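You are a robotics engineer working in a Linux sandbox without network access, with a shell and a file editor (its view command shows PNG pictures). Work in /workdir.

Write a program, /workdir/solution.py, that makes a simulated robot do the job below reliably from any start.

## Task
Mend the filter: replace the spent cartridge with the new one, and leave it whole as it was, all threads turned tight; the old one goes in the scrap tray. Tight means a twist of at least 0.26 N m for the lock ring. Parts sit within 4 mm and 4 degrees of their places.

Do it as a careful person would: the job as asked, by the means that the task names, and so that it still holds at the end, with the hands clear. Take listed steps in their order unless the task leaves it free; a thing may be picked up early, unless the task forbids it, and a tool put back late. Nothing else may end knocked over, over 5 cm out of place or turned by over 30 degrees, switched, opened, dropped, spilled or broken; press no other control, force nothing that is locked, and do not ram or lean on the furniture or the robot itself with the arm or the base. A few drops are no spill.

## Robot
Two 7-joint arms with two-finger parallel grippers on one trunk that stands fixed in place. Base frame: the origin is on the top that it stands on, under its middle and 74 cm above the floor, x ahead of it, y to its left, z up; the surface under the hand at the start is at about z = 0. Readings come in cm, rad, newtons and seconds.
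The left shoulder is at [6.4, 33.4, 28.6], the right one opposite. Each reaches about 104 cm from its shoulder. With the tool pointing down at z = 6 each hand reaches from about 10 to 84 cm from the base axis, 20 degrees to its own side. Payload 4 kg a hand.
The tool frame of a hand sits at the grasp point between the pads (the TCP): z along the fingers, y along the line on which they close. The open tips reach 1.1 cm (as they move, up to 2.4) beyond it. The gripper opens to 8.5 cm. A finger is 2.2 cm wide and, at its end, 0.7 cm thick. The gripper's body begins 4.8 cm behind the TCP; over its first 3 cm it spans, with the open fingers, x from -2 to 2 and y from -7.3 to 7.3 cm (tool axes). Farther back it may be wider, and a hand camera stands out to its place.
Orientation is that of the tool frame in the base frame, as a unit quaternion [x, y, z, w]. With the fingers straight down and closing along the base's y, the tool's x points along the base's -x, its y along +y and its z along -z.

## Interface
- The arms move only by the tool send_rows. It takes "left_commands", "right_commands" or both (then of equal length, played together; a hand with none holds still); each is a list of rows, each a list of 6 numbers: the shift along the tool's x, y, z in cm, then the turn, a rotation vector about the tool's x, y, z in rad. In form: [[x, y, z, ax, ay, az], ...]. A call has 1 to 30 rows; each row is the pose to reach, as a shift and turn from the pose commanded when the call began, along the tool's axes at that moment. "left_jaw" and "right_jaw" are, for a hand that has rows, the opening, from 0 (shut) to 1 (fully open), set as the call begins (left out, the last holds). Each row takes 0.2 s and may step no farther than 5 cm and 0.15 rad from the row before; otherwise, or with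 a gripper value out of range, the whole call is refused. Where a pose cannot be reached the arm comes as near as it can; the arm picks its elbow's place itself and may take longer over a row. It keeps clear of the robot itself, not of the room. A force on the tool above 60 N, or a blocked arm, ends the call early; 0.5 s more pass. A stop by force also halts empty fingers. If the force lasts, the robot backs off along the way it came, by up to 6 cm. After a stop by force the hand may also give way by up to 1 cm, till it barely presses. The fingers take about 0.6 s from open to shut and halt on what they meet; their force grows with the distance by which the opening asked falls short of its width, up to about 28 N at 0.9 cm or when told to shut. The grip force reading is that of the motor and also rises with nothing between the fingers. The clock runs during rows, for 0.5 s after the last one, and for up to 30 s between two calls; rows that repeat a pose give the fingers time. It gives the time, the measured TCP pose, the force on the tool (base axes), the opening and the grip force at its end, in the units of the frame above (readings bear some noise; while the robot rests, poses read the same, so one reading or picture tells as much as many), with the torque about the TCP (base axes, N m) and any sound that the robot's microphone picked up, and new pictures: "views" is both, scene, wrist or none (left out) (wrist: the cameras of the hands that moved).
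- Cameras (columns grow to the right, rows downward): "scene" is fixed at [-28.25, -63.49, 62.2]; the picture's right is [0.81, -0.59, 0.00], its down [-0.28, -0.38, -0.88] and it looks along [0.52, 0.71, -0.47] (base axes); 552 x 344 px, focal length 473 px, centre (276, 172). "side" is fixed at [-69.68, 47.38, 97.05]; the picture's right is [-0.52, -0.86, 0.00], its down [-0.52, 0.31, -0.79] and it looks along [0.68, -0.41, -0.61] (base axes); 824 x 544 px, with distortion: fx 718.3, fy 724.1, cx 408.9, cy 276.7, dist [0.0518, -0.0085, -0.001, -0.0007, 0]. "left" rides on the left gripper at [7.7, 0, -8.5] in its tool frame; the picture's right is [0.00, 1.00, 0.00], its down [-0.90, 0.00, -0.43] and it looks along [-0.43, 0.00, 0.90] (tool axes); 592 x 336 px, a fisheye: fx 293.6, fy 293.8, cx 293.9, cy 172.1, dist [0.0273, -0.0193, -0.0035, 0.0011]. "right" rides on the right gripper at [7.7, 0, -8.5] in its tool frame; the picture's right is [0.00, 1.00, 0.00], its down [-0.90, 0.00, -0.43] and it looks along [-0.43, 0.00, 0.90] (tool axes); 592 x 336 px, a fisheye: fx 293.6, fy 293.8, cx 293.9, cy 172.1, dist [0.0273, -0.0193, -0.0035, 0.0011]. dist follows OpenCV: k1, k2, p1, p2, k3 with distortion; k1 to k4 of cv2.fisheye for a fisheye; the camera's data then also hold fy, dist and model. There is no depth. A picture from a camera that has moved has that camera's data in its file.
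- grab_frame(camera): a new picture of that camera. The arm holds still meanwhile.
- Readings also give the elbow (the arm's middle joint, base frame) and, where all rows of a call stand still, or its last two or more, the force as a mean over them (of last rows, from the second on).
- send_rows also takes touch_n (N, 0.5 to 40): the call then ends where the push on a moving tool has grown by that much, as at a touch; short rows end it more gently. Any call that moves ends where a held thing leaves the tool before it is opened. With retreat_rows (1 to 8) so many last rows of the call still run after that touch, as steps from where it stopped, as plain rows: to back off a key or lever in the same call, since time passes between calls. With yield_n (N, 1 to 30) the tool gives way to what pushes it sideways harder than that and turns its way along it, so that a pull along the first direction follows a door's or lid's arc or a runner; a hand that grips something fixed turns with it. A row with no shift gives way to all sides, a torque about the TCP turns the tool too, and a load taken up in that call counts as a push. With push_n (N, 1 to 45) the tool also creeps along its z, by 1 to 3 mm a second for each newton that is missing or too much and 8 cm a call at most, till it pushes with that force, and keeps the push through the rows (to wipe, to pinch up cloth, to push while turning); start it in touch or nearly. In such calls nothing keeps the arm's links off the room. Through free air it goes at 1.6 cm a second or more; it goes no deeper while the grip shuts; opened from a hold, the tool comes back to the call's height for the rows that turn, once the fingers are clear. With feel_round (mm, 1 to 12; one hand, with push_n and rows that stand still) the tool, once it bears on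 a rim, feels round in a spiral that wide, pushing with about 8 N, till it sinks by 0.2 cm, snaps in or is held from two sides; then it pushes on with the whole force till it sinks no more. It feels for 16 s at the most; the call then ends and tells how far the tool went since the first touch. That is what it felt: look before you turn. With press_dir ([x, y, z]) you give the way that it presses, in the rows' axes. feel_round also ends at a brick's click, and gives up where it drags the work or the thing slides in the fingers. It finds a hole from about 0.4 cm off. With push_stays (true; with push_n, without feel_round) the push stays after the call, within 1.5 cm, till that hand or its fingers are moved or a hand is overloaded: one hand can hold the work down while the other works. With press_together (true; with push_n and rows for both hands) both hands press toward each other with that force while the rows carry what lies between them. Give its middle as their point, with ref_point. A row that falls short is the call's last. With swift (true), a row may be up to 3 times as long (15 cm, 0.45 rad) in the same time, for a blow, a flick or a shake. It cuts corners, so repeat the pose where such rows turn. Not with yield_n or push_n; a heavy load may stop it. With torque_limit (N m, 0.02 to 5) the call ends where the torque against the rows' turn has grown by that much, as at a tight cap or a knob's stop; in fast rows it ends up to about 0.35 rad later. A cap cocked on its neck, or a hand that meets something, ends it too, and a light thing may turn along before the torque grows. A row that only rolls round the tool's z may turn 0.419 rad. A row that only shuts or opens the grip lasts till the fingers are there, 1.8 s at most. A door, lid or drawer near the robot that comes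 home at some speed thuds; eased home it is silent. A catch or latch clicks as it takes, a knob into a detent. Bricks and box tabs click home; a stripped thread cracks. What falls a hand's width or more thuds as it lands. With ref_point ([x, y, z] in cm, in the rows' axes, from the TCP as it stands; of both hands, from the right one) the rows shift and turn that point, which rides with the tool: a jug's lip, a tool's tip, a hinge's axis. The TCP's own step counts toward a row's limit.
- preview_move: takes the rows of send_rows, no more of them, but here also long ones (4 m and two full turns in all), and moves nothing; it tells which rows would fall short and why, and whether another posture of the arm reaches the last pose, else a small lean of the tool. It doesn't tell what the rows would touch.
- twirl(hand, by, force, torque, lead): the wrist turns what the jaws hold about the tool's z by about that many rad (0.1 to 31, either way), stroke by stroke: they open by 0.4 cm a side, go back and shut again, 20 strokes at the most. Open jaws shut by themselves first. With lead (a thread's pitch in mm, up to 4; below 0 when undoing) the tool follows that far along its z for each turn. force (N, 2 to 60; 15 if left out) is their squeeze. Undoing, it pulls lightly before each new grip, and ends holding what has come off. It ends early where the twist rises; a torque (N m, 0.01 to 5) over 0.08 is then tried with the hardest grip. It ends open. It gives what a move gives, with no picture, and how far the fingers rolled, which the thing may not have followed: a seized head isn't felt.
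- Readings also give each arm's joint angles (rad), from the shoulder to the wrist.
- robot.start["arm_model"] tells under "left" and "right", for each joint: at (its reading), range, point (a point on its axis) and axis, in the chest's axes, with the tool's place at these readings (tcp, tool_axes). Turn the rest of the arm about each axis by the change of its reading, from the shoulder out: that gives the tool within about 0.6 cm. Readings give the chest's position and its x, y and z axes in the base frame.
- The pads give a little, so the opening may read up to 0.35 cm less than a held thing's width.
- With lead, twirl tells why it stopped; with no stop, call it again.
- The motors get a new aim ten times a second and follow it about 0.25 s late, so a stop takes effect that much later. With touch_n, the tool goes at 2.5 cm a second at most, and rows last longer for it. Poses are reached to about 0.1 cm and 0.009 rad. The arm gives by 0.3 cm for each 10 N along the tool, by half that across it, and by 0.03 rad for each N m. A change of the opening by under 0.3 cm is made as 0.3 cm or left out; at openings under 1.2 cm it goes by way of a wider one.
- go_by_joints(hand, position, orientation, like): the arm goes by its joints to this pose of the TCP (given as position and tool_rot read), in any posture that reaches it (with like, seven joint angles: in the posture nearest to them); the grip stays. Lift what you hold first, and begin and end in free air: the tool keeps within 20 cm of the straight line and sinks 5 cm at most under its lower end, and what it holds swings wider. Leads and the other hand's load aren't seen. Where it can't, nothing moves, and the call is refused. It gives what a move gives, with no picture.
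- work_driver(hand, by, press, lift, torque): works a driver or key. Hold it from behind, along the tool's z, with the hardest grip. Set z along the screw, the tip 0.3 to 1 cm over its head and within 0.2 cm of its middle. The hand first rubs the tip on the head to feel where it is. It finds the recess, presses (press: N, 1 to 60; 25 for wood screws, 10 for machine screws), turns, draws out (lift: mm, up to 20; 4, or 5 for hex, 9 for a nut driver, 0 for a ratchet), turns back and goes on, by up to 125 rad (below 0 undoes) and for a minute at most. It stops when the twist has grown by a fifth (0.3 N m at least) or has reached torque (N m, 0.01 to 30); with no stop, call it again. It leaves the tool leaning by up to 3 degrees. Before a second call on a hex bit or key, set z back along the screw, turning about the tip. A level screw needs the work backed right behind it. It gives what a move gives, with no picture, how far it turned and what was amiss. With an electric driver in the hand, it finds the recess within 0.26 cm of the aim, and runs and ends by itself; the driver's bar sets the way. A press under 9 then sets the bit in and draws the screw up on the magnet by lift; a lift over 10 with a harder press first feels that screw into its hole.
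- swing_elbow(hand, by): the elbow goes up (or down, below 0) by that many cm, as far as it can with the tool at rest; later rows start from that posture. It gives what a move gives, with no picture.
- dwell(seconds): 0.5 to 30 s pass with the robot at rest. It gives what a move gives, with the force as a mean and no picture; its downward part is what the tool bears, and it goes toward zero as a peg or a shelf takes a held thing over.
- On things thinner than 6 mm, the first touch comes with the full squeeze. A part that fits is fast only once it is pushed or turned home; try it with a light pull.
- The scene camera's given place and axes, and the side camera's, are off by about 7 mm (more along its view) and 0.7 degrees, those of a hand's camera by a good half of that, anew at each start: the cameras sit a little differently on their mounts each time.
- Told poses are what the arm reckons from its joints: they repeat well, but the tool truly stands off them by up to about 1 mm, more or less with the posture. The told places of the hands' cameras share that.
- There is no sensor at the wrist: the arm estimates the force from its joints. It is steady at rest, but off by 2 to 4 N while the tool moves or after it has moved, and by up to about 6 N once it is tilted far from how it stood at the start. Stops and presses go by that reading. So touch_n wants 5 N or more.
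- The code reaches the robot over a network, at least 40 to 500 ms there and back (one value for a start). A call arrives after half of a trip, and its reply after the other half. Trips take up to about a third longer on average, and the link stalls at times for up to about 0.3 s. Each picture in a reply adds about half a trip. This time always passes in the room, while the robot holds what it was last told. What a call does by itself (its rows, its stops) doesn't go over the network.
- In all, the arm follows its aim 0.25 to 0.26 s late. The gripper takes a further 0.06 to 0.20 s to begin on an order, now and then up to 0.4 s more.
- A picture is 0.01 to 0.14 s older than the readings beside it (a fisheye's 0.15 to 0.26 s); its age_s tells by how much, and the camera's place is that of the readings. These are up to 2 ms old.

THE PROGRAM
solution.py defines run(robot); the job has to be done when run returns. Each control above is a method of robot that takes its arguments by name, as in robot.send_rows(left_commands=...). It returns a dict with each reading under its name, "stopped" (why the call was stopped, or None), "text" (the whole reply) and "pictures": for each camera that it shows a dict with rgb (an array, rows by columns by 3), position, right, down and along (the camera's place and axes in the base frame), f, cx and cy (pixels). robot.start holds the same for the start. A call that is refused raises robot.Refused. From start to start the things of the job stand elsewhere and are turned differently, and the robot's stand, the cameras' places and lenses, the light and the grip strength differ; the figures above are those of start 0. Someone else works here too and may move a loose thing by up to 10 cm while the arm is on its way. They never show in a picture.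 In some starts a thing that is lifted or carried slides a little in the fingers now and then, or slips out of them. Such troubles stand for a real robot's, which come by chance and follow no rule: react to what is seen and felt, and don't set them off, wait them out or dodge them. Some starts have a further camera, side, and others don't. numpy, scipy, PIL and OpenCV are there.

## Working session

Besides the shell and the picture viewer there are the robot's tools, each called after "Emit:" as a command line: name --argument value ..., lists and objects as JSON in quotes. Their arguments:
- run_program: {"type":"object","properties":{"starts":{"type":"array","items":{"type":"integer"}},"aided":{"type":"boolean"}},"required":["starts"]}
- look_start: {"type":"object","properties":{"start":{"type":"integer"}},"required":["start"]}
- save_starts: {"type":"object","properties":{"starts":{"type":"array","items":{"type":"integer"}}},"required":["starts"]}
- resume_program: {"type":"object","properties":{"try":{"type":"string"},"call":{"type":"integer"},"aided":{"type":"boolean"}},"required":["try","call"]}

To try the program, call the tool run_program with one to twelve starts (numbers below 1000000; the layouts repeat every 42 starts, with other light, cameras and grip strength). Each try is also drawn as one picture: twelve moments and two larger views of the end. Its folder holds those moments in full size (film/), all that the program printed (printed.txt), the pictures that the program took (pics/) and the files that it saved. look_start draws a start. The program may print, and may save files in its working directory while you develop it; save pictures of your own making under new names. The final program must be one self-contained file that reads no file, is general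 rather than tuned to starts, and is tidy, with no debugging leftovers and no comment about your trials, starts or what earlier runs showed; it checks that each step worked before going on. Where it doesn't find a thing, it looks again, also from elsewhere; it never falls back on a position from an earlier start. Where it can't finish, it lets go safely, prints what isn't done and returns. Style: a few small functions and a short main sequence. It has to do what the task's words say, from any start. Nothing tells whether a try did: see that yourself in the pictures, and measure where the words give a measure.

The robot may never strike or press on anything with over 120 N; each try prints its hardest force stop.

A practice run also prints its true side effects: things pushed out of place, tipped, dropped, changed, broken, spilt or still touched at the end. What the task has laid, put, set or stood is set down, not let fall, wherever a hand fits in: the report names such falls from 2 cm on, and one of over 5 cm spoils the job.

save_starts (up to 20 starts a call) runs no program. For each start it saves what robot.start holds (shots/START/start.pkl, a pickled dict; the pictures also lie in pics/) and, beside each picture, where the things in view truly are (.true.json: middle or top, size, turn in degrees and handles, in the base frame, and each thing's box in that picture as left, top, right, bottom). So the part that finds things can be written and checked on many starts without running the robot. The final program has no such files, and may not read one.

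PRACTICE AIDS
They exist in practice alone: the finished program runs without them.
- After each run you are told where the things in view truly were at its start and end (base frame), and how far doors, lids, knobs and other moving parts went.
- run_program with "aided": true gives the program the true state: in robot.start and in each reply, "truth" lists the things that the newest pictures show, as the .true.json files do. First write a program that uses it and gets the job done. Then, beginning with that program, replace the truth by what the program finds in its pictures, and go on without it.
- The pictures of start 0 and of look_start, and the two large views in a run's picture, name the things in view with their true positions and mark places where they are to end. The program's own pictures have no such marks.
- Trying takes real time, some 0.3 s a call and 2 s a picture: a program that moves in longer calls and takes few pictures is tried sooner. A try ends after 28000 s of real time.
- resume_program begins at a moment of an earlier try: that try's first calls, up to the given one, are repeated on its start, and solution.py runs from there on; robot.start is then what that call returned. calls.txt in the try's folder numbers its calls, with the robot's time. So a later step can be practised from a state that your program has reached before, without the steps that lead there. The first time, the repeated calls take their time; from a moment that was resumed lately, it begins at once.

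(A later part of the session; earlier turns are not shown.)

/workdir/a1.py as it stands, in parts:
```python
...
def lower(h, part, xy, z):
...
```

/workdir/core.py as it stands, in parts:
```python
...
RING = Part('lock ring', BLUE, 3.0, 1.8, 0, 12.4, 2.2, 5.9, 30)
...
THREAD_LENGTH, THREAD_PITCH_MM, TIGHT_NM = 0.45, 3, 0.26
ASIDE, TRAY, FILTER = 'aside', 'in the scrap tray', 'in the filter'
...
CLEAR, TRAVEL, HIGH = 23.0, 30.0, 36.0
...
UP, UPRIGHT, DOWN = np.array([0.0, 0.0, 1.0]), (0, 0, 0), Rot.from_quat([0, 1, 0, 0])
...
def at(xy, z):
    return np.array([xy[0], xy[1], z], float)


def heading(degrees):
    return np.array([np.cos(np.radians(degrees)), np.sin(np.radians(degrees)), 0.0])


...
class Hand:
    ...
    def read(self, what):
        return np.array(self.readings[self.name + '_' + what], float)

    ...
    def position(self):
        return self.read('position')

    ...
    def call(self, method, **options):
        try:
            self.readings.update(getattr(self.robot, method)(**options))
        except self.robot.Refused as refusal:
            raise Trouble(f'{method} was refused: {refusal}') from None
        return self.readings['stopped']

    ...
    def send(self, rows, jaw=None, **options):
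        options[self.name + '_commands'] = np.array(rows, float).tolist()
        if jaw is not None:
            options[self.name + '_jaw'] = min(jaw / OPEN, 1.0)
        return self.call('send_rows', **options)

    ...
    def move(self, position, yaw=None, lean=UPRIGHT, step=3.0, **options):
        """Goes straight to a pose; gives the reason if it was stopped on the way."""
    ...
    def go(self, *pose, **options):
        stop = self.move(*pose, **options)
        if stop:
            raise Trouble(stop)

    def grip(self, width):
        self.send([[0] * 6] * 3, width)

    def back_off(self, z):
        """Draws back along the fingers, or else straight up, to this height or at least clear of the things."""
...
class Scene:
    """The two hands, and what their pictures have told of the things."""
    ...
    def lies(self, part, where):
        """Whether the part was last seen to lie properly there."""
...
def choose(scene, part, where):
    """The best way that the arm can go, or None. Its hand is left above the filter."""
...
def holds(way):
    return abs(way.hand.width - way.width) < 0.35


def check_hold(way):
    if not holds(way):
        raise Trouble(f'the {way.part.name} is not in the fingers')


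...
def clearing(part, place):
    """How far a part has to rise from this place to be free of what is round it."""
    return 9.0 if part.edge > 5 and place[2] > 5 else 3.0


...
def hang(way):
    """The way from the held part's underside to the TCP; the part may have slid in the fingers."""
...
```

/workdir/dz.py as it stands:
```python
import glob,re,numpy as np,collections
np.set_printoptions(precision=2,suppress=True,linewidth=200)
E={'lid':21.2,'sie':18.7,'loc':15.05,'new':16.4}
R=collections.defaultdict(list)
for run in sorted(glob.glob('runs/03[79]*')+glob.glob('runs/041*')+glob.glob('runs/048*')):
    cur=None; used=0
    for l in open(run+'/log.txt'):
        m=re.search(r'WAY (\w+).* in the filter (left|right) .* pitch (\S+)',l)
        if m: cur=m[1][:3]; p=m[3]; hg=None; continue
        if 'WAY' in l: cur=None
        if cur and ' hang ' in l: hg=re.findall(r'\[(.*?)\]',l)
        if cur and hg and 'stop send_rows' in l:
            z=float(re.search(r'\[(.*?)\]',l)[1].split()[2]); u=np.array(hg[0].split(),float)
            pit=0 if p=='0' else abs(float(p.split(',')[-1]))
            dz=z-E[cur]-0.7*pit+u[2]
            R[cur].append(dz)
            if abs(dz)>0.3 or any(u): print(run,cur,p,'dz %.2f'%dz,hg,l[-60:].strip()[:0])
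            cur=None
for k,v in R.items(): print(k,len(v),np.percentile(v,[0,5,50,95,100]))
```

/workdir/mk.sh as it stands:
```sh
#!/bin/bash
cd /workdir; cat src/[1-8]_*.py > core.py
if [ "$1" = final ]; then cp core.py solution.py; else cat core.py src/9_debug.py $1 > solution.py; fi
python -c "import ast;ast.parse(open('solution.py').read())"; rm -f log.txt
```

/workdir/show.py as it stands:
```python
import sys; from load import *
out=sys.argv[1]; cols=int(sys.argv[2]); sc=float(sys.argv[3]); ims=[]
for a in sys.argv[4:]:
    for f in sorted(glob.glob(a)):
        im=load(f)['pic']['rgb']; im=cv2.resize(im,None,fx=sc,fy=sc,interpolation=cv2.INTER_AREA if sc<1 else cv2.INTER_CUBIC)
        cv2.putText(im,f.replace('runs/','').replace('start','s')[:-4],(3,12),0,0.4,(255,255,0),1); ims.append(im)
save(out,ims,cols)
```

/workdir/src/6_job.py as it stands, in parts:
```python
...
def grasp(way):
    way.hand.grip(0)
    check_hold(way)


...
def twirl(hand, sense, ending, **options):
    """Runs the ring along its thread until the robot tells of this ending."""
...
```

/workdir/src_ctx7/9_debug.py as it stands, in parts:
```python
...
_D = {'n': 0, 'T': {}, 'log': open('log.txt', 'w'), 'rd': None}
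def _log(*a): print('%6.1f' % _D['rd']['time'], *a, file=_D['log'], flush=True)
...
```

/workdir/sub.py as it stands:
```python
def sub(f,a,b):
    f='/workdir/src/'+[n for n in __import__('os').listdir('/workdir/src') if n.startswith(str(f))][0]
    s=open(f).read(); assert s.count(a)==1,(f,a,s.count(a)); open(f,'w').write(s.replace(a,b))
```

```bash
cd /workdir; cp -r src src_ctx8; python - <<'E'
from sub import sub
sub(6,'''def set_down(scene, way):
    """Carries the held part over its goal and lowers it till it touches; tells whether it came down on it."""
    part, hand, attitude = way.part, way.hand, (way.end_yaw, way.lean)
    hand.back_off(TRAVEL)
    check_hold(way)
    hand.go(at(way.goal, TRAVEL), *attitude)
    end, slack = way.goal + hang(way), 2.5 if part.lying else 1.2
    stop = hand.move(end + UP * clearing(part, way.goal), *attitude, step=2, touch_n=12)
    for _ in range(0 if stop else 3):
        check_hold(way)
        stop = hand.move(end - UP * 1.2, *attitude, step=0.4, touch_n=7, yield_n=4)
        if hand.position[2] < end[2] + slack:
            break
    check_hold(way)
    scene.poses[part] = np.r_[way.goal + hand.position - end, 0, 0, 0]
    return stop and abs(hand.position[2] - end[2]) < slack
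''','''def lower(way, end):
    """Lowers the held part till it touches; tells whether the TCP came to this end.
    It goes on after a touch far above, and it feels round if the ring comes to stand on the neck's rim."""
    hand, attitude, on_neck = way.hand, (way.end_yaw, way.lean), way.part is RING and way.goal[2] > 5
    slack = 2.5 if way.part.lying else 0.6 if on_neck else 1.2
    stop = hand.move(end + UP * clearing(way.part, way.goal), *attitude, step=2, touch_n=12)
    for _ in range(0 if stop else 3):
        check_hold(way)
        stop = hand.move(end - UP * 1.2, *attitude, step=0.4, touch_n=7, yield_n=4)
        if hand.position[2] < end[2] + 2.8:
            break
    if on_neck and holds(way) and slack < hand.position[2] - end[2] < 1.8:
        hand.send([[0] * 6] * 4, push_n=8, feel_round=5)
    check_hold(way)
    return stop and abs(hand.position[2] - end[2]) < slack


def set_down(scene, way):
    """Carries the held part over its goal and lowers it; tells whether it came down on it."""
    way.hand.back_off(TRAVEL)
    check_hold(way)
    way.hand.go(at(way.goal, TRAVEL), way.end_yaw, way.lean)
    end = way.goal + hang(way)
    arrived = lower(way, end)
    scene.poses[way.part] = np.r_[way.goal + way.hand.position - end, 0, 0, 0]
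    return arrived
''')
sub(6,'''    if no hand can bring it there at once, or if it has toppled and may lean on something."""
    may_lean = part.lying and where == FILTER and not scene.lies(part, ASIDE)
    way = (not may_lean and choose(scene, part, where)) or choose(scene, part, ASIDE)''','''    if no hand can bring it there at once, or if it may lie askew after a fall."""
    askew = (part.lying or part is RING) and where == FILTER and not scene.lies(part, ASIDE)
    way = (not askew and choose(scene, part, where)) or choose(scene, part, ASIDE)''')
E
cat res2.py; grep -n "" runs/048_start92/calls.txt | sed -n '150,172p' | cut -c1-160; tail -30 runs/057_start5/log.txt | cut -c1-170; cat runs/057_start5/printed.txt
```

```text
"""python res2.py RUN TIME [STEPS] > x.py : a run() that takes up the job at step STEP with what was known at TIME"""
import sys,re,base64,zlib; from load import *; from core import *
run,upto,step=sys.argv[1],float(sys.argv[2]),eval(sys.argv[3])
fs=sorted(glob.glob(f'runs/{run}/v*.pkl')); M={}; first={}
for f in fs:
    d=load(f); M[d['hand']]=(d['mount'].tolist(),d['wood'].tolist()); first.setdefault(d['hand'],d)
names={'lid':'LID','sie':'SIEVE','loc':'RING','new':'NEW','spe':'SPENT','fil':'BODY'}
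notes=[]
for l in open(f'runs/{run}/log.txt'):
    m=re.match(r'\s*([\d.]+)\s+v\d+ (\w\w\w)\S* \[(.*?)\] tilt \d+ turn (\S+)',l)
    if m and float(m[1])<=upto: notes.append((names[m[2]],[float(x) for x in m[3].split()]+[0,0,float(m[4])]))
class H:
    def __init__(s,side): s.shoulder=np.array([6.4,33.4*side,28.6])
P={BODY:np.array(notes[1][1]),NEW:np.array(next(p for n,p in notes if n=='NEW'))}
views=[View(first[h]['pic'],np.array(M[h][0]),np.array(M[h][1],np.float32)) for h in ('right','left')]
free=Plan(views,[H(-1),H(1)],P).free.astype(np.float16)
tray=locate_tray(views[1],P[BODY])
print('''
import base64, zlib
_run = run
def run(robot):
    robot.start.setdefault('arm_model', {k: {'point': [[0, 0, 0], [6.3, 33.4 * s, 0]]} for k, s in (('left', 1), ('right', -1))})
    if 'chest position' not in robot.start: robot.start.update(robot.dwell(seconds=0.5))
    def survey(job):
        _D['rd'] = job.left.readings; M = %r
        for h in job.hands: h.mount, h.wood = np.array(M[h.name][0]), np.array(M[h.name][1], np.float32)
        for n, p in %r: _note(job, globals()[n], np.array(p))
        job.plan = Plan.__new__(Plan); job.plan.poses = job.poses; job.tray = np.array(%r)
        job.plan.free = np.frombuffer(zlib.decompress(base64.b64decode(%r)), np.float16).reshape(%r).astype(float)
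        job.busy = min(job.hands, key=lambda h: abs(h.position[1]))
    def first(job):
        _, step, *args = keep[0]
        if step is transfer:
            part = args[0]
            if job.busy.width < 8: job.poses[part] = np.r_[job.busy.position[:2], np.zeros(4)]
            job.busy.let_go(); form = job.seek(part); saved = job.poses.pop(part); sk = job.seek
            def once(p, *a):
                job.seek = sk; job.poses[p] = saved; return form
            job.seek = once
    keep = [STEPS[i] for i in %r]
    STEPS[:] = [('survey', survey), ('first', first)] + keep
    _run(robot)
''' % (M,notes,tray.tolist(),base64.b64encode(zlib.compress(free.tobytes())),free.shape,step))
150:150 421.1 s send_rows
151:151 421.2 s grab_frame
152:152 423.5 s send_rows
153:153 428.8 s go_by_joints
154:154 433.5 s go_by_joints
155:155 433.6 s preview_move
156:156 433.7 s grab_frame
157:157 436.6 s send_rows
158:158 436.7 s grab_frame
159:159 446.3 s send_rows
160:160 446.4 s grab_frame
161:161 449.1 s send_rows
162:162 449.2 s grab_frame
163:163 451.9 s send_rows
164:164 453.5 s send_rows
165:165 455.9 s send_rows
166:166 458.7 s send_rows
167:167 461.3 s send_rows
168:168 461.4 s grab_frame
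169:169 467.3 s send_rows
170:170 469.7 s send_rows
171:171 471.3 s send_rows
172:172 472.9 s send_rows
 235.0   DROPPED lock ring [10.16  7.83 30.02]
 250.6   v028 loc [-1.32 16.18  0.  ] tilt 0 turn 0 err [-0.12  0.08  0.  ] tilt 0 yaw 102.0 
 260.3   v029 spe [16.39  3.03  6.7 ] tilt 0 turn 91 err [-0.11  0.03  0.  ] tilt 0 yaw -90.0 
 264.2 WAY spent cartridge in the scrap tray right yaw -89.0 -119.0 pitch 0 w 1.0 goal [16.72 19.36  0.4 ] room 1.8 previews 1
 269.1   v032 spe [16.42  3.1   6.7 ] tilt 0 turn 90 err [-0.08  0.1   0.  ] tilt 0 yaw -90.0 
 273.2   v033 spe [16.41  3.1   6.7 ] tilt 0 turn 91 err [-0.09  0.1   0.  ] tilt 0 yaw -90.0 
 276.1   v034 spe [16.4  3.1  6.7] tilt 0 turn 91 err [-0.1  0.1  0. ] tilt 0 yaw -90.0 
 291.4   DROPPED spent cartridge [16.43 10.53 30.04]
 303.2   v035 spe-lying [15.85 19.15  0.  ] tilt 0 turn 96 err [-0.25  0.75 -1.2 ] tilt 104 yaw 131.0 BAD
 320.6 WAY new cartridge in the filter left yaw 99.0 91.0 pitch 0,-0.2 w 1.0 goal [16.4  3.1  6.7] room 1.0 previews 1
 320.6   v036 fil [16.6  3.   0. ] tilt 0 turn 0 err [0.1 0.  0. ] tilt 0 yaw -90.0 
 323.9   v037 new [  1.34 -12.49   0.  ] tilt 0 turn 95 err [0.04 0.01 0.  ] tilt 0 yaw 99.0 
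 330.5   v038 new [  1.35 -12.48   0.  ] tilt 0 turn 99 err [0.05 0.02 0.  ] tilt 0 yaw 99.0 
 333.5   v039 new [  1.37 -12.56   0.  ] tilt 0 turn 99 err [ 0.07 -0.06  0.  ] tilt 0 yaw 99.0 
 347.1   DROPPED new cartridge [10.02 -5.86 30.  ]
 372.7   v041 new-lying [ 2.23 -9.89  0.  ] tilt 0 turn 200 err [-0.07 -0.09  0.  ] tilt 85 yaw 109.0 
 389.2 NOWAY new cartridge aside 100
 410.5   v042 new-lying [ 2.43 -9.89  0.  ] tilt 0 turn 200 err [ 0.13 -0.09  0.  ] tilt 85 yaw 109.0 
 426.7 NOWAY new cartridge aside 100
 440.8   v043 new-lying [ 2.63 -9.69  0.  ] tilt 0 turn 200 err [0.33 0.11 0.  ] tilt 85 yaw 109.0 
 449.3 NOWAY new cartridge aside 100
 466.3   v044 new-lying [ 2.43 -9.69  0.  ] tilt 0 turn 200 err [0.13 0.11 0.  ] tilt 85 yaw 109.0 
 479.6 NOWAY new cartridge aside 100
 500.9   v045 new-lying [ 2.43 -9.89  0.  ] tilt 0 turn 200 err [ 0.13 -0.09  0.  ] tilt 85 yaw 109.0 
 517.1 NOWAY new cartridge aside 100
 531.5   v046 new-lying [ 2.43 -9.69  0.  ] tilt 0 turn 200 err [0.13 0.11 0.  ] tilt 85 yaw 109.0 
 540.3 NOWAY new cartridge aside 100
 557.0   v047 new-lying [ 2.43 -9.69  0.  ] tilt 0 turn 200 err [0.13 0.11 0.  ] tilt 85 yaw 109.0 
 570.1 NOWAY new cartridge aside 100
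 590.8   v048 new-lying [ 2.43 -9.89  0.  ] tilt 0 turn 200 err [ 0.13 -0.09  0.  ] tilt 85 yaw 109.0 
Looking again: the held thing left the tool (emulated)
Looking again: the held thing left the tool (emulated)
Looking again: the held thing left the tool (emulated)
Looking again: no hand can take the new cartridge
Looking again: no hand can take the new cartridge
Looking again: no hand can take the new cartridge
Looking again: no hand can take the new cartridge
Looking again: no hand can take the new cartridge
Looking again: no hand can take the new cartridge
Looking again: no hand can take the new cartridge
Stopped: the new cartridge could not be put in the filter. Not done: put the new cartridge in; put the lock ring on; turn the lock ring tight; put the sieve back; put the lid back
```

```bash
cd /workdir; python res2.py 048_start92 433 '[6,7]' > x.py; cat >> x.py <<'E'
_lower = lower
BIAS = [(0.3, 0)]
def lower(way, end):
    if way.part is RING and way.goal[2] > 5 and BIAS:
        d, a = BIAS.pop(0); end = end + heading(a) * d; _log('  BIAS', d, a)
    r = _lower(way, end); _log('  lowered', r, way.hand.position - end); return r
E
./mk.sh x.py
```

```text
(no output)
```

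Emit:
resume_program --try "048_start92" --call 156 --aided true

```text
start 92: the program ran to its end; ended at 658 s after 100 calls; force stops 0; side effects: none; picture: runs/059_start92/film.png
truly, at the start (base frame, cm): new cartridge middle [15.2, -10.9, 4.3], turned 44.0 degrees; grit sieve middle [16.5, 3.0, 16.6], turned -90.0 degrees; filter lid middle [16.5, 3.0, 18.9], turned -90.0 degrees; scrap top [16.5, 19.5, 0.4], turned -90.0 degrees; leaflet middle [45.6, -6.1, 13.3], turned -84.0 degrees; water filter middle [15.0, 3.0, 8.6], turned -90.0 degrees
truly, at the end (base frame, cm): new cartridge middle [16.6, 3.0, 11.0], turned 88.0 degrees; grit sieve middle [33.9, 24.9, 1.0], turned -90.0 degrees; filter lid middle [26.1, -18.1, 2.0], turned -91.0 degrees; lock ring middle [16.5, 3.0, 13.3], turned -104.0 degrees; spent cartridge middle [16.4, 19.5, 4.7], turned -120.0 degrees; scrap top [16.5, 19.5, 0.4], turned -90.0 degrees; juice bottle middle [31.5, -46.5, 6.4], turned -90.0 degrees; juice bottle middle [31.5, -55.0, 6.4], turned -90.0 degrees; leaflet middle [47.9, 57.0, 13.3], turned -90.0 degrees; juice bottle middle [23.5, -46.5, 6.4], turned -90.0 degrees; juice bottle middle [23.5, -55.0, 6.4], turned -90.0 degrees; pusher middle [28.0, 56.0, 4.5], turned -90.0 degrees; strainer basket middle [25.0, 44.5, 3.7], turned -90.0 degrees; juice bottle middle [15.5, -46.5, 6.4], turned -90.0 degrees; juice bottle middle [15.5, -55.0, 6.4], turned -90.0 degrees
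The filter is mended.
```

```bash
cd /workdir; cut -c1-260 runs/059_start92/log.txt
```

```text
 437.1   v001 loc [-0.95 16.02  0.  ] tilt 0 turn 0 err [-0.05  0.12  0.  ] tilt 0 yaw 122.0 
 440.9 WAY lock ring in the filter right yaw 45 15.0 pitch 0 w 5.9 goal [16.48  3.14 12.85] room 2.6 previews 1
 440.9   v002 fil [16.47  3.02  0.  ] tilt 0 turn 0 err [-0.03  0.02  0.  ] tilt 0 yaw -90.0 
 444.0   v003 loc [-0.97 15.99  0.  ] tilt 0 turn 0 err [-0.07  0.09  0.  ] tilt 0 yaw 122.0 
 453.6   v004 loc [-0.98 15.97  0.  ] tilt 0 turn 0 err [-0.08  0.07  0.  ] tilt 0 yaw 122.0 
 456.5   v005 loc [-0.96 15.93  0.  ] tilt 0 turn 0 err [-0.06  0.03  0.  ] tilt 0 yaw 122.0 
 463.1   hang loc used [0. 0. 0.] true [ 0.02 -0.02 -0.01] 0
 468.9   hang loc used [0. 0. 0.] true [-0.01 -0.06 -0.08] 0
 468.9   BIAS 0.3 0
 477.5   stop send_rows right [16.54  3.09 15.05] w 5.84 stopped in row 10 (right hand): the force on the tool changed by as much as was asked; the 
 477.5   lowered True [-0.23  0.07  0.  ]
 482.1   v009 loc [16.45  3.   12.85] tilt 0 turn 0 err [-0.05 -0.    0.05] tilt 0 yaw 92.0 
 488.4   v010 loc [16.48  3.01 12.85] tilt 0 turn 0 err [-0.02  0.01  0.05] tilt 0 yaw 92.0 
 493.0   v011 loc [16.5   2.97 12.85] tilt 0 turn 0 err [-0.   -0.03  0.05] tilt 0 yaw 92.0 
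 495.9   v012 loc [16.48  2.99 12.85] tilt 0 turn 0 err [-0.02 -0.01  0.05] tilt 0 yaw 92.0 
 544.7   stop twirl right [16.55  3.09 14.74] w 7.43 the twist at the wrist rose to the torque asked for 9.233
 559.5   v013 loc [16.48  3.   12.4 ] tilt 0 turn 0 err [-0.02  0.    0.  ] tilt 0 yaw -93.0 
 564.3   v014 loc [16.47  2.99 12.4 ] tilt 0 turn 0 err [-0.03 -0.01  0.  ] tilt 0 yaw -93.0 
 567.2   v015 loc [16.51  3.01 12.4 ] tilt 0 turn 0 err [0.01 0.01 0.  ] tilt 0 yaw -93.0 
 581.6   stop send_rows left [21.84  9.3  19.43] w 0.0 stopped in row 7 (left hand): the force on the tool changed by as much as was asked; the c 
 600.0 TWISTS 0.39
 616.0 TWISTS 0.61
 631.9 TWISTS 0.48
```

```bash
cd /workdir; python res2.py 048_start92 433 '[6,3,6,3,6,3,6,3,6,7]' > x.py; cat >> x.py <<'E'
_lower = lower
BIAS = []; LIST = [(0.45, 90), (0.3, 200), (0.55, 300), (0.8, 0), (1.3, 160)]
def lower(way, end):
    if way.part is RING and way.goal[2] > 5 and BIAS:
        d, a = BIAS.pop(0); end = end + heading(a) * d; _log('  BIAS', d, a)
    r = _lower(way, end); _log('  lowered', r, way.hand.position - end); return r
_prepare = prepare
def prepare(scene, part, where):
    if where == ASIDE and not BIAS and LIST or not _D.get('began'): BIAS.append(LIST.pop(0)); _D['began'] = 1
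    return _prepare(scene, part, where)
E
./mk.sh x.py
```

```text
(no output)
```

Emit:
resume_program --try "048_start92" --call 156 --aided true

```text
start 92: the program ran to its end; ended at 1629 s after 455 calls; force stops 0; side effects: none; picture: runs/060_start92/film.png
truly, at the start (base frame, cm): new cartridge middle [15.2, -10.9, 4.3], turned 44.0 degrees; grit sieve middle [16.5, 3.0, 16.6], turned -90.0 degrees; filter lid middle [16.5, 3.0, 18.9], turned -90.0 degrees; scrap top [16.5, 19.5, 0.4], turned -90.0 degrees; leaflet middle [45.6, -6.1, 13.3], turned -84.0 degrees; water filter middle [15.0, 3.0, 8.6], turned -90.0 degrees
truly, at the end (base frame, cm): new cartridge middle [16.8, 2.6, 11.0], turned -63.0 degrees; grit sieve middle [33.9, 24.9, 1.0], turned -90.0 degrees; filter lid middle [26.1, -18.1, 2.0], turned -91.0 degrees; lock ring middle [16.7, 2.7, 13.3], turned 47.0 degrees; spent cartridge middle [16.4, 19.5, 4.7], turned -120.0 degrees; scrap top [16.5, 19.5, 0.4], turned -90.0 degrees; juice bottle middle [31.5, -46.5, 6.4], turned -90.0 degrees; leaflet middle [47.9, 57.0, 13.3], turned -90.0 degrees; juice bottle middle [31.5, -55.0, 6.4], turned -90.0 degrees; juice bottle middle [23.5, -46.5, 6.4], turned -90.0 degrees; juice bottle middle [23.5, -55.0, 6.4], turned -90.0 degrees; pusher middle [28.0, 56.0, 4.5], turned -90.0 degrees; strainer basket middle [25.0, 44.5, 3.7], turned -90.0 degrees; juice bottle middle [15.5, -46.5, 6.4], turned -90.0 degrees; juice bottle middle [15.5, -55.0, 6.4], turned -90.0 degrees
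Looking again: it turns too hard, or the strokes slip, at about 0.70 N m
Looking again: the lock ring did not come down in its place
The filter is mended.
```

```bash
cd /workdir; grep -v " loc \[" runs/060_start92/log.txt | cut -c1-200 | sed 's/stopped in row.*force on the tool changed.*/touch/'
```

```text
 440.9 WAY lock ring in the filter right yaw 45 15.0 pitch 0 w 5.9 goal [16.48  3.14 12.85] room 2.5 previews 1
 440.9   v002 fil [16.47  3.07  0.  ] tilt 0 turn 0 err [-0.03  0.07  0.  ] tilt 0 yaw -90.0 
 463.2   hang loc used [0. 0. 0.] true [ 0.12 -0.02 -0.01] 0
 469.0   hang loc used [0. 0. 0.] true [ 0.04 -0.09 -0.1 ] 0
 469.0   BIAS 0.45 90
 477.1   stop send_rows right [16.5   3.6  16.22] w 5.84 touch
 484.6   stop send_rows right [16.41  3.04 15.06] w 5.84 stopped in row 4 (right hand): it sank and bears again, or is held from two sides; the com 
 484.6   lowered True [-0.06 -0.48  0.01]
 492.5 WAY lock ring aside right yaw 15 45 pitch 0 w 5.9 goal [-1. 16.  0.] room 2.5 previews 1
 523.4   stop twirl right [16.51  3.05 15.76] w 5.96 it has come off its thread and is still held -1.937
 531.8   hang loc used [0. 0. 0.] true [-0.05 -0.12 -0.13] 0
 545.5   stop send_rows right [-0.98 15.98  2.24] w 5.96 touch
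 545.5   lowered True [ 0.02 -0.02  0.04]
 557.0 WAY lock ring in the filter right yaw 45 15.0 pitch 0 w 5.9 goal [16.47  3.07 12.85] room 2.5 previews 1
 557.0   v015 fil [16.49  2.95  0.  ] tilt 0 turn 0 err [0.03 0.02 0.  ] tilt 0 yaw -35.0 
 579.4   hang loc used [0. 0. 0.] true [-0.04 -0.03 -0.01] 0
 585.2   hang loc used [0. 0. 0.] true [ 0.04 -0.08 -0.05] 1
 585.2   BIAS 0.3 200
 593.2   stop send_rows right [16.13  2.9  16.14] w 5.96 touch
 610.4   lowered True [-0.18 -0.23  0.46]
 618.6 WAY lock ring aside right yaw 15 45 pitch 0 w 5.9 goal [-1. 16.  0.] room 2.5 previews 1
 641.7   stop twirl right [16.59  2.03 15.78] w 5.92 it has come off its thread and is still held -1.92
 650.4   hang loc used [0. 0. 0.] true [0.16 0.12 0.89] 23
 664.1   stop send_rows right [-0.98 16.02  2.25] w 5.88 touch
 664.1   lowered True [0.02 0.02 0.05]
 675.7 WAY lock ring in the filter right yaw 45 15.0 pitch 0 w 5.9 goal [15.76  2.46 12.85] room 2.4 previews 1
 675.7   v028 fil [16.44  2.93  0.  ] tilt 0 turn 0 err [-0.02  0.    0.  ] tilt 0 yaw -35.0 
 698.1   hang loc used [0. 0. 0.] true [ 0.09 -0.01 -0.06] 0
 703.9   hang loc used [0. 0. 0.] true [ 0.09 -0.05 -0.09] 0
 712.4   stop send_rows right [16.42  2.95 15.1 ] w 5.88 touch
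 712.4   lowered True [-0.02  0.02  0.05]
 720.3 WAY lock ring aside right yaw 15 45 pitch 0 w 5.9 goal [-1. 16.  0.] room 2.5 previews 1
 772.3   stop twirl right [16.49  2.9  15.26] w 7.35 it turns too hard, or the strokes slip, at about 0.72 N m -2.147
 810.9   stop twirl right [16.69  2.98 15.4 ] w 7.35 it turns too hard, or the strokes slip, at about 0.70 N m -2.845
 850.0   stop twirl right [16.68  3.   15.51] w 7.35 it turns too hard, or the strokes slip, at about 0.70 N m -2.496
 869.2 WAY lock ring aside right yaw 15 45 pitch 0 w 5.9 goal [-1. 16.  0.] room 2.5 previews 1
 898.3   stop twirl right [16.77  2.73 15.52] w 5.96 it has come off its thread and is still held -1.763
 906.8   hang loc used [0. 0. 0.] true [ 0.06 -0.05  0.01] 1
 920.5   stop send_rows right [-0.99 16.02  2.19] w 5.96 touch
 920.5   lowered True [ 0.01  0.02 -0.01]
 931.8 WAY lock ring in the filter right yaw 45 15.0 pitch 0 w 5.9 goal [16.44  2.93 12.85] room 2.5 previews 1
 931.8   v045 fil [16.76  2.81  0.  ] tilt 0 turn 0 err [-0.04  0.01  0.  ] tilt 0 yaw 0.0 
 954.0   hang loc used [0. 0. 0.] true [ 0.04 -0.1   0.  ] 0
 959.8   hang loc used [0. 0. 0.] true [ 0.05 -0.01  0.01] 0
 959.8   BIAS 0.55 300
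 968.0   stop send_rows right [17.05  2.36 15.82] w 5.92 touch
 973.1   stop send_rows right [16.86  2.82 14.92] w 5.92 stopped in row 4 (right hand): it sank and bears again, or is held from two sides; the com 
 973.1   lowered True [-0.18  0.49 -0.13]
 980.8 WAY lock ring aside right yaw 15 45 pitch 0 w 5.9 goal [-1. 16.  0.] room 2.5 previews 1
1026.7   stop twirl right [16.83  2.73 15.77] w 5.96 it has come off its thread and is still held -5.079
1035.4   hang loc used [0. 0. 0.] true [-0.01 -0.01 -0.08] 1
1048.9   stop send_rows right [-1.   15.98  2.36] w 5.96 touch
1048.9   lowered True [ 0.   -0.02  0.16]
1060.2 WAY lock ring in the filter right yaw 45 15.0 pitch 0 w 5.9 goal [16.76  2.81 12.85] room 2.5 previews 1
1060.2   v058 fil [16.81  2.76  0.  ] tilt 0 turn 0 err [0.04 0.08 0.  ] tilt 0 yaw 49.0 
1082.6   hang loc used [0. 0. 0.] true [ 0.07 -0.05 -0.05] 0
1088.4   hang loc used [0. 0. 0.] true [ 0.   -0.01  0.01] 0
1088.4   BIAS 0.8 0
1096.4   stop send_rows right [17.61  2.83 16.17] w 5.96 touch
1113.6   lowered True [-0.17  0.07  0.39]
1122.2 WAY lock ring aside right yaw 15 45 pitch 0 w 5.9 goal [-1. 16.  0.] room 2.5 previews 1
1142.5   hang loc used [0. 0. 0.] true [ 0.68  0.52 -0.29] 13
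1155.8   stop send_rows right [-1.06 16.03  2.99] w 5.88 touch
1155.8   lowered True [-0.06  0.03  0.79]
1165.3 WAY lock ring in the filter right yaw 45 15.0 pitch 0 w 5.9 goal [16.81  2.76 12.85] room 2.6 previews 1
1165.3   v071 fil [16.77  2.7   0.  ] tilt 0 turn 0 err [0.   0.02 0.  ] tilt 0 yaw 49.0 
1187.7   hang loc used [0. 0. 0.] true [-0.04 -0.08 -0.02] 0
1193.7   hang loc used [0. 0. 0.] true [ 0.03 -0.06 -0.08] 1
1202.3   stop send_rows right [16.81  2.77 15.07] w 5.88 touch
1202.3   lowered True [0.04 0.07 0.02]
1210.0 WAY lock ring aside right yaw 15 45 pitch 0 w 5.9 goal [-1. 16.  0.] room 2.5 previews 1
1239.8   stop twirl right [16.86  2.64 15.71] w 5.92 it has come off its thread and is still held -1.937
1248.4   hang loc used [0. 0. 0.] true [ 0.03  0.06 -0.04] 0
1262.2   stop send_rows right [-1.03 16.1   2.21] w 5.92 touch
1262.2   lowered True [-0.03  0.1   0.01]
1273.7 WAY lock ring in the filter right yaw 45 15.0 pitch 0 w 5.9 goal [16.77  2.7  12.85] room 2.6 previews 1
1273.7   v084 fil [16.72  2.7   0.  ] tilt 0 turn 0 err [-0.01  0.09  0.  ] tilt 0 yaw 101.0 
1296.2   hang loc used [0. 0. 0.] true [ 0.09 -0.04 -0.04] 0
1302.0   hang loc used [0. 0. 0.] true [ 0.    0.01 -0.05] 0
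1302.0   BIAS 1.3 160
1309.5   stop send_rows right [15.42  3.18 17.16] w 5.84 touch
1309.5   lowered False [-0.07  0.03  2.11]
1313.9   hang loc used [0. 0. 0.] true [ 0.08 -0.08  0.  ] 17
1327.3   stop send_rows right [-0.96 16.19  3.01] w 5.84 touch
1327.3   lowered True [0.03 0.07 0.81]
1327.3   LETGO right [-0.96 16.19  3.01] w 5.84 force 22.7
1328.5   stop send_rows right [-0.97 16.23  2.92] w 5.84 touch
1361.0 WAY lock ring aside right yaw 45 45 pitch 0 w 5.9 goal [-1. 17.  0.] room 2.6 previews 1
1387.4   hang loc used [0. 0. 0.] true [ 0.07  0.   -0.05] 0
1401.1   stop send_rows right [-1.07 17.06  2.25] w 5.84 touch
1401.1   lowered True [-0.07  0.06  0.05]
1410.6 WAY lock ring in the filter right yaw 45 15.0 pitch 0 w 5.9 goal [16.72  2.7  12.85] room 2.4 previews 1
1410.6   v098 fil [16.72  2.65  0.  ] tilt 0 turn 0 err [-0.01  0.04  0.  ] tilt 0 yaw 101.0 
1432.9   hang loc used [0. 0. 0.] true [-0.04 -0.03 -0.04] 0
1438.7   hang loc used [0. 0. 0.] true [ 0.04 -0.04 -0.07] 0
1447.2   stop send_rows right [16.74  2.68 15.07] w 5.84 touch
1447.2   lowered True [0.02 0.03 0.02]
1514.5   stop twirl right [16.79  2.68 14.67] w 7.43 the twist at the wrist rose to the torque asked for 9.233
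1551.7   stop send_rows left [22.    8.86 19.45] w 0.0 touch
1569.7 TWISTS 0.39
1585.8 TWISTS 0.64
1602.7 TWISTS 0.63
```

```bash
cd /workdir; for r in runs/03[2-9]* runs/04* runs/05*; do [ -f $r/log.txt ] || continue; n=$(grep "stop twirl" $r/log.txt | grep -vc "rose"); if [ $n -gt 1 ]; then echo "== $r"; grep -E "stop twirl|left the tool|no longer|DROPPED| fil \[" $r/log.txt | cut -c1-150 | sed 's/  */ /g' | head -8; fi; done; grep -n "twirl" runs/060_start92/calls.txt | head -20
```

```text
== runs/057_start1
 238.0 stop twirl right [16.51 2.92 15.58] w 5.88 it has come off its thread and is still held -11.17
 248.2 DROPPED lock ring [ 9.14 8.77 30.01]
 397.9 v042 fil [16.55 3.03 0. ] tilt 0 turn 0 err [0.05 0.03 0. ] tilt 0 yaw -90.0 
 449.0 v048 fil [16.42 2.96 0. ] tilt 0 turn 0 err [-0.08 -0.04 0. ] tilt 0 yaw -90.0 
 518.9 DROPPED lock ring [16.43 2.97 23.44]
 551.1 v056 fil [16.43 3.03 0. ] tilt 0 turn 0 err [-0.07 0.03 0. ] tilt 0 yaw -90.0 
 581.7 stop twirl right [16.68 2.5 15.59] w 5.96 it has come off its thread and is still held -2.461
 650.2 stop twirl right [16.57 2.55 16.52] w 1.68 the grip shut on nothing 5.411
== runs/057_start3
 254.7 stop twirl right [21.5 2.96 15.7 ] w 5.92 it has come off its thread and is still held -10.472
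 353.4 v039 fil [21.59 3.02 0. ] tilt 0 turn 0 err [0.09 0.02 0. ] tilt 0 yaw -90.0 
 406.6 v045 fil [21.39 3. 0. ] tilt 0 turn 0 err [-0.11 -0. 0. ] tilt 0 yaw -90.0 
 574.0 stop twirl right [21.12 2.75 15.94] w 7.44 17.977
 635.7 stop twirl right [21.28 2.52 16.17] w 7.36 13.439
 696.3 stop twirl right [21.47 2.65 16.47] w 7.4 12.566
 724.3 v057 fil [21.42 2.96 0. ] tilt 0 turn 0 err [-0.08 -0.04 0. ] tilt 0 yaw -90.0 
 866.7 stop twirl right [21.47 3. 14.7 ] w 7.28 the twist at the wrist rose to the torque asked for 9.32
== runs/057_start9
 230.8 stop twirl left [16.53 2.99 15.63] w 6.0 it has come off its thread and is still held -10.472
 355.3 v038 fil [16.59 3.05 0. ] tilt 0 turn 0 err [0.09 0.05 0. ] tilt 0 yaw -90.0 
 404.3 v044 fil [16.54 3.05 0. ] tilt 0 turn 0 err [0.04 0.05 0. ] tilt 0 yaw -90.0 
 571.3 stop twirl right [16.86 2.97 15.98] w 7.28 17.977
 634.6 stop twirl right [16.68 3.03 15.88] w 7.28 13.439
 696.2 stop twirl right [16.67 3.18 15.92] w 7.33 12.566
 724.9 v056 fil [16.4 2.97 0. ] tilt 0 turn 0 err [-0.1 -0.03 0. ] tilt 0 yaw -90.0 
 871.3 stop twirl right [16.43 2.98 14.69] w 7.33 the twist at the wrist rose to the torque asked for 9.215
86:86 246.0 s twirl
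194:194 523.4 s twirl
242:242 641.7 s twirl
289:289 772.3 s twirl
290:290 810.9 s twirl
291:291 850.0 s twirl
308:308 898.3 s twirl
356:356 1026.7 s twirl
449:449 1239.8 s twirl
547:547 1514.5 s twirl
```

```bash
cd /workdir; cat > x.py <<'E'
def run(robot):
    robot.start.setdefault('arm_model', {k: {'point': [[0, 0, 0], [6.3, 33.4 * s, 0]]} for k, s in (('left', 1), ('right', -1))})
    robot.start.update(robot.dwell(seconds=0.5))
    scene = Scene(robot); _D['rd'] = scene.left.readings; h = scene.right; yaw = h.yaw
    def truth(tag, s=None):
        h.call('grab_frame', camera='right'); T = {t['name']: t for t in h.readings['truth']}
        r, c = T['lock ring'], T.get('water filter') or T['new cartridge']
        print(tag, 'tcp', h.position, 'yaw %.0f' % h.yaw, 'w', h.width, 'ring', r['centre'], r['tilt'], r['yaw'], c['name'][:5], c['centre'], c['yaw'], 'F', h.read('contact_force'), (s or '')[:70])
    truth('held')
    h.grip(7.7); h.go(h.position + UP * 3, yaw); h.send([[0] * 6] * 10); truth('free')
    h.go(at((16.5, 3), 15.05), yaw, step=0.5); h.grip(0); truth('regrip')
    s = h.move(h.position + UP * 3, yaw, step=0.5, touch_n=12); truth('lift', s)
    if s:
        for k in range(4):
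            s = h.send([[0, 0, 0, 0, 0, -0.04 * (i + 1)] for i in range(4)]); truth('turn', s)
            s = h.move(h.position + UP * 1, None, step=0.3, touch_n=8); truth('lift', s)
            if not s: break
E
./mk.sh x.py
```

```text
(no output)
```

Emit:
resume_program --try "048_start92" --call 170 --aided true

```text
start 92: the program ran to its end; ended at 489 s after 19 calls; force stops 0; side effects: wf ring is still touched; picture: runs/061_start92/film.png
truly, at the start (base frame, cm): new cartridge middle [15.2, -10.9, 4.3], turned 44.0 degrees; grit sieve middle [16.5, 3.0, 16.6], turned -90.0 degrees; filter lid middle [16.5, 3.0, 18.9], turned -90.0 degrees; scrap top [16.5, 19.5, 0.4], turned -90.0 degrees; leaflet middle [45.6, -6.1, 13.3], turned -84.0 degrees; water filter middle [15.0, 3.0, 8.6], turned -90.0 degrees
truly, at the end (base frame, cm): new cartridge middle [16.4, 3.0, 11.0], turned 104.0 degrees; grit sieve middle [33.9, 24.9, 1.0], turned -90.0 degrees; filter lid middle [26.1, -18.1, 2.0], turned -91.0 degrees; lock ring middle [16.4, 2.9, 14.7], turned 110.0 degrees; spent cartridge middle [16.4, 19.5, 4.7], turned -120.0 degrees; scrap top [16.5, 19.5, 0.4], turned -90.0 degrees; water filter middle [15.1, 2.6, 8.6], turned -76.0 degrees; scrap tray middle [16.5, 19.5, 1.3], turned -90.0 degrees; leaflet middle [45.6, -6.1, 13.3], turned -84.0 degrees; leaflet middle [47.9, 57.0, 13.3], turned -90.0 degrees; pusher middle [28.0, 56.0, 4.5], turned -90.0 degrees; strainer basket middle [25.0, 44.5, 3.7], turned -90.0 degrees; wiper frame middle [11.0, 44.5, 3.0], turned -90.0 degrees
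held tcp [16.5   3.04 15.07] yaw 15 w 5.84 ring [16.5, 3.0, 13.7] 0 92.0 water [15.0, 3.0, 8.6] -90.0 F [-0.1 -1.7  1.5] 
free tcp [16.5   3.09 18.1 ] yaw 15 w 7.69 ring [16.5, 3.0, 13.7] 0 92.0 water [15.0, 3.0, 8.6] -90.0 F [-0.6 -3.1 -0.8] 
regrip tcp [16.54  3.05 15.08] yaw 15 w 5.84 ring [16.5, 3.0, 13.7] 0 92.0 water [15.0, 3.0, 8.6] -90.0 F [ 3.1 -0.2  1.3] 
lift tcp [16.54  3.04 15.08] yaw 15 w 5.84 ring [16.5, 3.0, 13.7] 0 92.0 water [15.0, 3.0, 8.6] -90.0 F [-0.5  1.6  1. ] stopped in row 3 (right hand): the force on the tool changed by as muc
turn tcp [16.45  2.92 15.08] yaw 24 w 5.84 ring [16.4, 2.8, 13.7] 0 100.0 water [14.9, 2.7, 8.6] -85.0 F [-2.5 -2.2 -0.2] 
lift tcp [16.46  2.9  15.08] yaw 24 w 5.84 ring [16.4, 2.8, 13.7] 0 100.0 water [14.9, 2.7, 8.6] -84.0 F [-0.8 -1.5 -1.1] stopped in row 2 (right hand): the force on the tool changed by as muc
turn tcp [16.57  3.05 15.06] yaw 33 w 5.88 ring [16.5, 3.0, 13.7] 0 109.0 water [15.1, 2.6, 8.6] -76.0 F [ 3.1 -0.4  0.3] 
lift tcp [16.49  3.01 16.06] yaw 34 w 5.88 ring [16.4, 2.9, 14.7] 0 110.0 water [15.1, 2.6, 8.6] -76.0 F [ 0.8 -1.2 -1.9]
```

```bash
cd /workdir; python - <<'E'
s=open('x.py').read()
s=s[:s.index("    s = h.move(h.position + UP * 3, yaw, step=0.5, touch_n=12)")]
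s+='''    for by in (1.0, 2.0):
        s = h.call('twirl', hand='right', by=by, force=30, lead=3); truth('in', s)
        h.grip(0)
        s = h.call('twirl', hand='right', by=-20, force=30, lead=-3); truth('out', s)
        h.grip(0); s = h.move(h.position + UP * 3, None, step=0.5, touch_n=12); truth('lift', s)
        h.go(h.position, yaw); s = h.move(h.position - UP * 5, yaw, step=0.4, touch_n=7, yield_n=4); truth('down', s)
        h.grip(7.7); h.send([[0] * 6] * 10); h.grip(0)
'''
open('x.py','w').write(s)
E
./mk.sh x.py
```

```text
(no output)
```

Emit:
resume_program --try "048_start92" --call 170 --aided true

```text
start 92: the program ran to its end; ended at 551 s after 37 calls; force stops 0; side effects: wf ring is still touched; picture: runs/062_start92/film.png
truly, at the start (base frame, cm): new cartridge middle [15.2, -10.9, 4.3], turned 44.0 degrees; grit sieve middle [16.5, 3.0, 16.6], turned -90.0 degrees; filter lid middle [16.5, 3.0, 18.9], turned -90.0 degrees; scrap top [16.5, 19.5, 0.4], turned -90.0 degrees; leaflet middle [45.6, -6.1, 13.3], turned -84.0 degrees; water filter middle [15.0, 3.0, 8.6], turned -90.0 degrees
truly, at the end (base frame, cm): new cartridge middle [16.5, 3.0, 11.0], turned 90.0 degrees; grit sieve middle [33.9, 24.9, 1.0], turned -90.0 degrees; filter lid middle [26.1, -18.1, 2.0], turned -91.0 degrees; lock ring middle [16.5, 3.0, 13.7], turned 92.0 degrees; spent cartridge middle [16.4, 19.5, 4.7], turned -120.0 degrees; scrap top [16.5, 19.5, 0.4], turned -90.0 degrees; water filter middle [15.0, 3.0, 8.6], turned -90.0 degrees; scrap tray middle [16.5, 19.5, 1.3], turned -90.0 degrees; leaflet middle [45.6, -6.1, 13.3], turned -84.0 degrees; leaflet middle [47.9, 57.0, 13.3], turned -90.0 degrees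; pusher middle [28.0, 56.0, 4.5], turned -90.0 degrees; strainer basket middle [25.0, 44.5, 3.7], turned -90.0 degrees; wiper frame middle [11.0, 44.5, 3.0], turned -90.0 degrees
held tcp [16.5   3.04 15.07] yaw 15 w 5.84 ring [16.5, 3.0, 13.7] 0 92.0 water [15.0, 3.0, 8.6] -90.0 F [-0.1 -1.7  1.5] 
free tcp [16.5   3.09 18.1 ] yaw 15 w 7.69 ring [16.5, 3.0, 13.7] 0 92.0 water [15.0, 3.0, 8.6] -90.0 F [-0.6 -3.1 -0.8] 
regrip tcp [16.45  3.02 15.07] yaw 15 w 5.84 ring [16.5, 3.0, 13.7] 0 92.0 water [15.0, 3.0, 8.6] -90.0 F [-0.9  0.6 -0.9] 
in tcp [16.48  3.07 15.  ] yaw -42 w 7.29 ring [16.5, 3.0, 13.7] 0 35.0 water [15.0, 3.0, 8.6] -90.0 F [-1.1 -2.5  0.6] 
out tcp [16.52  3.01 15.73] yaw 118 w 5.84 ring [16.5, 3.0, 14.4] 1 -165.0 water [15.0, 3.0, 8.6] -90.0 F [ 0.2 -3.7  0. ] it has come off its thread and is still held
lift tcp [16.49  2.98 18.69] yaw 118 w 5.84 ring [16.5, 3.0, 17.5] 0 -165.0 water [15.0, 3.0, 8.6] -90.0 F [ 0.1 -1.6 -1.9] 
down tcp [16.46  3.04 15.07] yaw 16 w 5.84 ring [16.5, 3.0, 13.7] 0 93.0 water [15.0, 3.0, 8.6] -90.0 F [ 2.5 -1.5  0.5] stopped in row 12 (right hand): the force on the tool changed by as mu
in tcp [16.51  3.12 14.99] yaw -99 w 7.29 ring [16.5, 3.0, 13.6] 0 -22.0 water [15.0, 3.0, 8.6] -90.0 F [-1.1 -2.3  0.9] 
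out tcp [16.54  2.98 15.67] yaw 121 w 5.84 ring [16.5, 3.0, 14.3] 1 -162.0 water [15.0, 3.0, 8.6] -90.0 F [ 1.7 -2.9 -2.3] it has come off its thread and is still held
lift tcp [16.55  2.99 18.6 ] yaw 121 w 5.84 ring [16.5, 3.0, 17.3] 1 -162.0 water [15.0, 3.0, 8.6] -90.0 F [-0.9 -1.4 -0.7] 
down tcp [16.5   3.06 15.08] yaw 15 w 5.84 ring [16.5, 3.0, 13.7] 0 92.0 water [15.0, 3.0, 8.6] -90.0 F [ 1.8 -1.3  2.4] stopped in row 11 (right hand): the force on the tool changed by as mu
```

```bash
cd /workdir; python - <<'E'
from sub import sub
sub(6,'''    """Lowers the held part till it touches; tells whether the TCP came to this end.
    It goes on after a touch far above, and it feels round if the ring comes to stand on the neck's rim."""
    hand, attitude, on_neck = way.hand, (way.end_yaw, way.lean), way.part is RING and way.goal[2] > 5
    slack = 2.5 if way.part.lying else 0.6 if on_neck else 1.2
    stop = hand.move(end + UP * clearing(way.part, way.goal), *attitude, step=2, touch_n=12)
''','''    """Lowers the held part till it touches, and on after a touch far above. Tells whether the TCP came to this end."""
    part, hand, attitude = way.part, way.hand, (way.end_yaw, way.lean)
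    slack = 2.5 if part.lying else 0.5 if part is RING and way.goal[2] > 5 else 1.2
    stop = hand.move(end + UP * clearing(part, way.goal), *attitude, step=2, touch_n=12)
''')
sub(6,'''    if on_neck and holds(way) and slack < hand.position[2] - end[2] < 1.8:
        hand.send([[0] * 6] * 4, push_n=8, feel_round=5)
''','')
sub(6,'''        twirl(hand, -1, 'come off')
        grasp(way)
''','''        unscrew(scene, way)
''')
sub(6,'''def brace(hand''','''def unscrew(scene, way):
    """Undoes the ring. If it has dropped back onto the thread's start, it comes free only after a turn inward."""
    if scene.undone:
        way.hand.call('twirl', hand=way.hand.name, by=1.0, force=30, lead=THREAD_PITCH_MM)
    twirl(way.hand, -1, 'come off')
    scene.undone = True
    grasp(way)


def brace(hand''')
sub(5,"self.busy, self.plan, self.tray = self.right, None, None","self.busy, self.plan, self.tray, self.undone = self.right, None, None, False")
E
grep -n "def pick" -A 12 src/6_job.py
```

```text
135:def pick(scene, way):
136-    """Takes the part, undoes its thread if it sits on one, and lifts it clear."""
137-    reach_for(scene, way)
138-    grasp(way)
139-    hand, pose = way.hand, scene.poses[way.part]
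140-    if way.part is RING and from_place(scene.poses[BODY], pose) < 1 and abs(pose[2] - RING.seat) < 1:
141-        unscrew(scene, way)
142-    out = UP if pose[2] > 5 else backward(hand.yaw, hand.lean)
143-    hand.go(hand.position + out * clearing(way.part, pose), None, hand.lean, step=0.5, touch_n=12)
144-
145-
146-def hang(way):
147-    """The way from the held part's underside to the TCP; the part may have slid in the fingers."""
```

```bash
cd /workdir; awk '$2>368 && $2<376' runs/057_start5/calls.txt; python res2.py 057_start5 373 '[5]' > x.py; cat >> x.py <<'E'
def leans(part, pose):
    if part is RING and pose[2] > 5:
        return [UPRIGHT]
    angles = (0, 0.2, -0.2, 0.4, -0.4)
    return [(roll, pitch, 0) for roll in (angles if part.lying else [0]) for pitch in angles + (0.6, -0.6, 0.8, -0.8) * part.lying]
E
./mk.sh x.py; python show.py m.png 2 1 'runs/057_start5/v041*' 'runs/057_start5/v042*'
```

```text
147 372.7 s go_by_joints
148 372.8 s grab_frame
```

View /workdir/m.png

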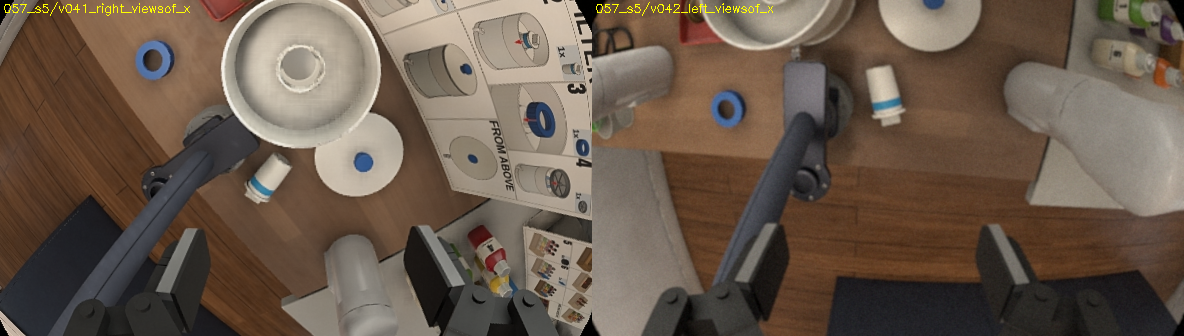

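Emit:
resume_program --try "057_start5" --call 148 --aided true

```text
start 5: the program ran to its end; ended at 719 s after 1482 calls; force stops 0; side effects: wf old was dropped, not set down; picture: runs/063_start5/film.png
truly, at the start (base frame, cm): new cartridge middle [1.3, -12.5, 4.3], turned 99.0 degrees; grit sieve middle [16.5, 3.0, 16.6], turned -90.0 degrees; filter lid middle [16.5, 3.0, 18.9], turned -90.0 degrees; scrap top [16.5, 19.5, 0.4], turned -90.0 degrees; leaflet middle [38.6, -10.0, 13.3], turned -89.0 degrees; water filter middle [15.0, 3.0, 8.6], turned -90.0 degrees; scrap tray middle [16.5, 19.5, 1.3], turned -90.0 degrees; strainer basket middle [25.0, 44.5, 3.7], turned -90.0 degrees
truly, at the end (base frame, cm): new cartridge middle [2.3, -9.8, 2.2], turned 109.0 degrees; grit sieve middle [34.0, 21.0, 1.0], turned -90.0 degrees; filter lid middle [16.9, -15.0, 2.0], turned -90.0 degrees; lock ring middle [-1.2, 16.1, 0.9], turned 102.0 degrees; spent cartridge middle [16.1, 18.4, 3.4], turned 131.0 degrees; scrap top [16.5, 19.5, 0.4], turned -90.0 degrees; juice bottle middle [31.5, -46.5, 6.4], turned -90.0 degrees; juice bottle middle [31.5, -55.0, 6.4], turned -90.0 degrees; leaflet middle [47.9, 57.0, 13.3], turned -90.0 degrees; juice bottle middle [23.5, -46.5, 6.4], turned -90.0 degrees; juice bottle middle [23.5, -55.0, 6.4], turned -90.0 degrees; pusher middle [28.0, 56.0, 4.5], turned -90.0 degrees; strainer basket middle [25.0, 44.5, 3.7], turned -90.0 degrees; juice bottle middle [15.5, -46.5, 6.4], turned -90.0 degrees; juice bottle middle [15.5, -55.0, 6.4], turned -90.0 degrees
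Looking again: no hand can take the new cartridge
Looking again: no hand can take the new cartridge
Looking again: no hand can take the new cartridge
Looking again: no hand can take the new cartridge
Looking again: no hand can take the new cartridge
Looking again: no hand can take the new cartridge
Looking again: no hand can take the new cartridge
Looking again: no hand can take the new cartridge
Stopped: the new cartridge could not be put in the filter. Not done: put the new cartridge in
```

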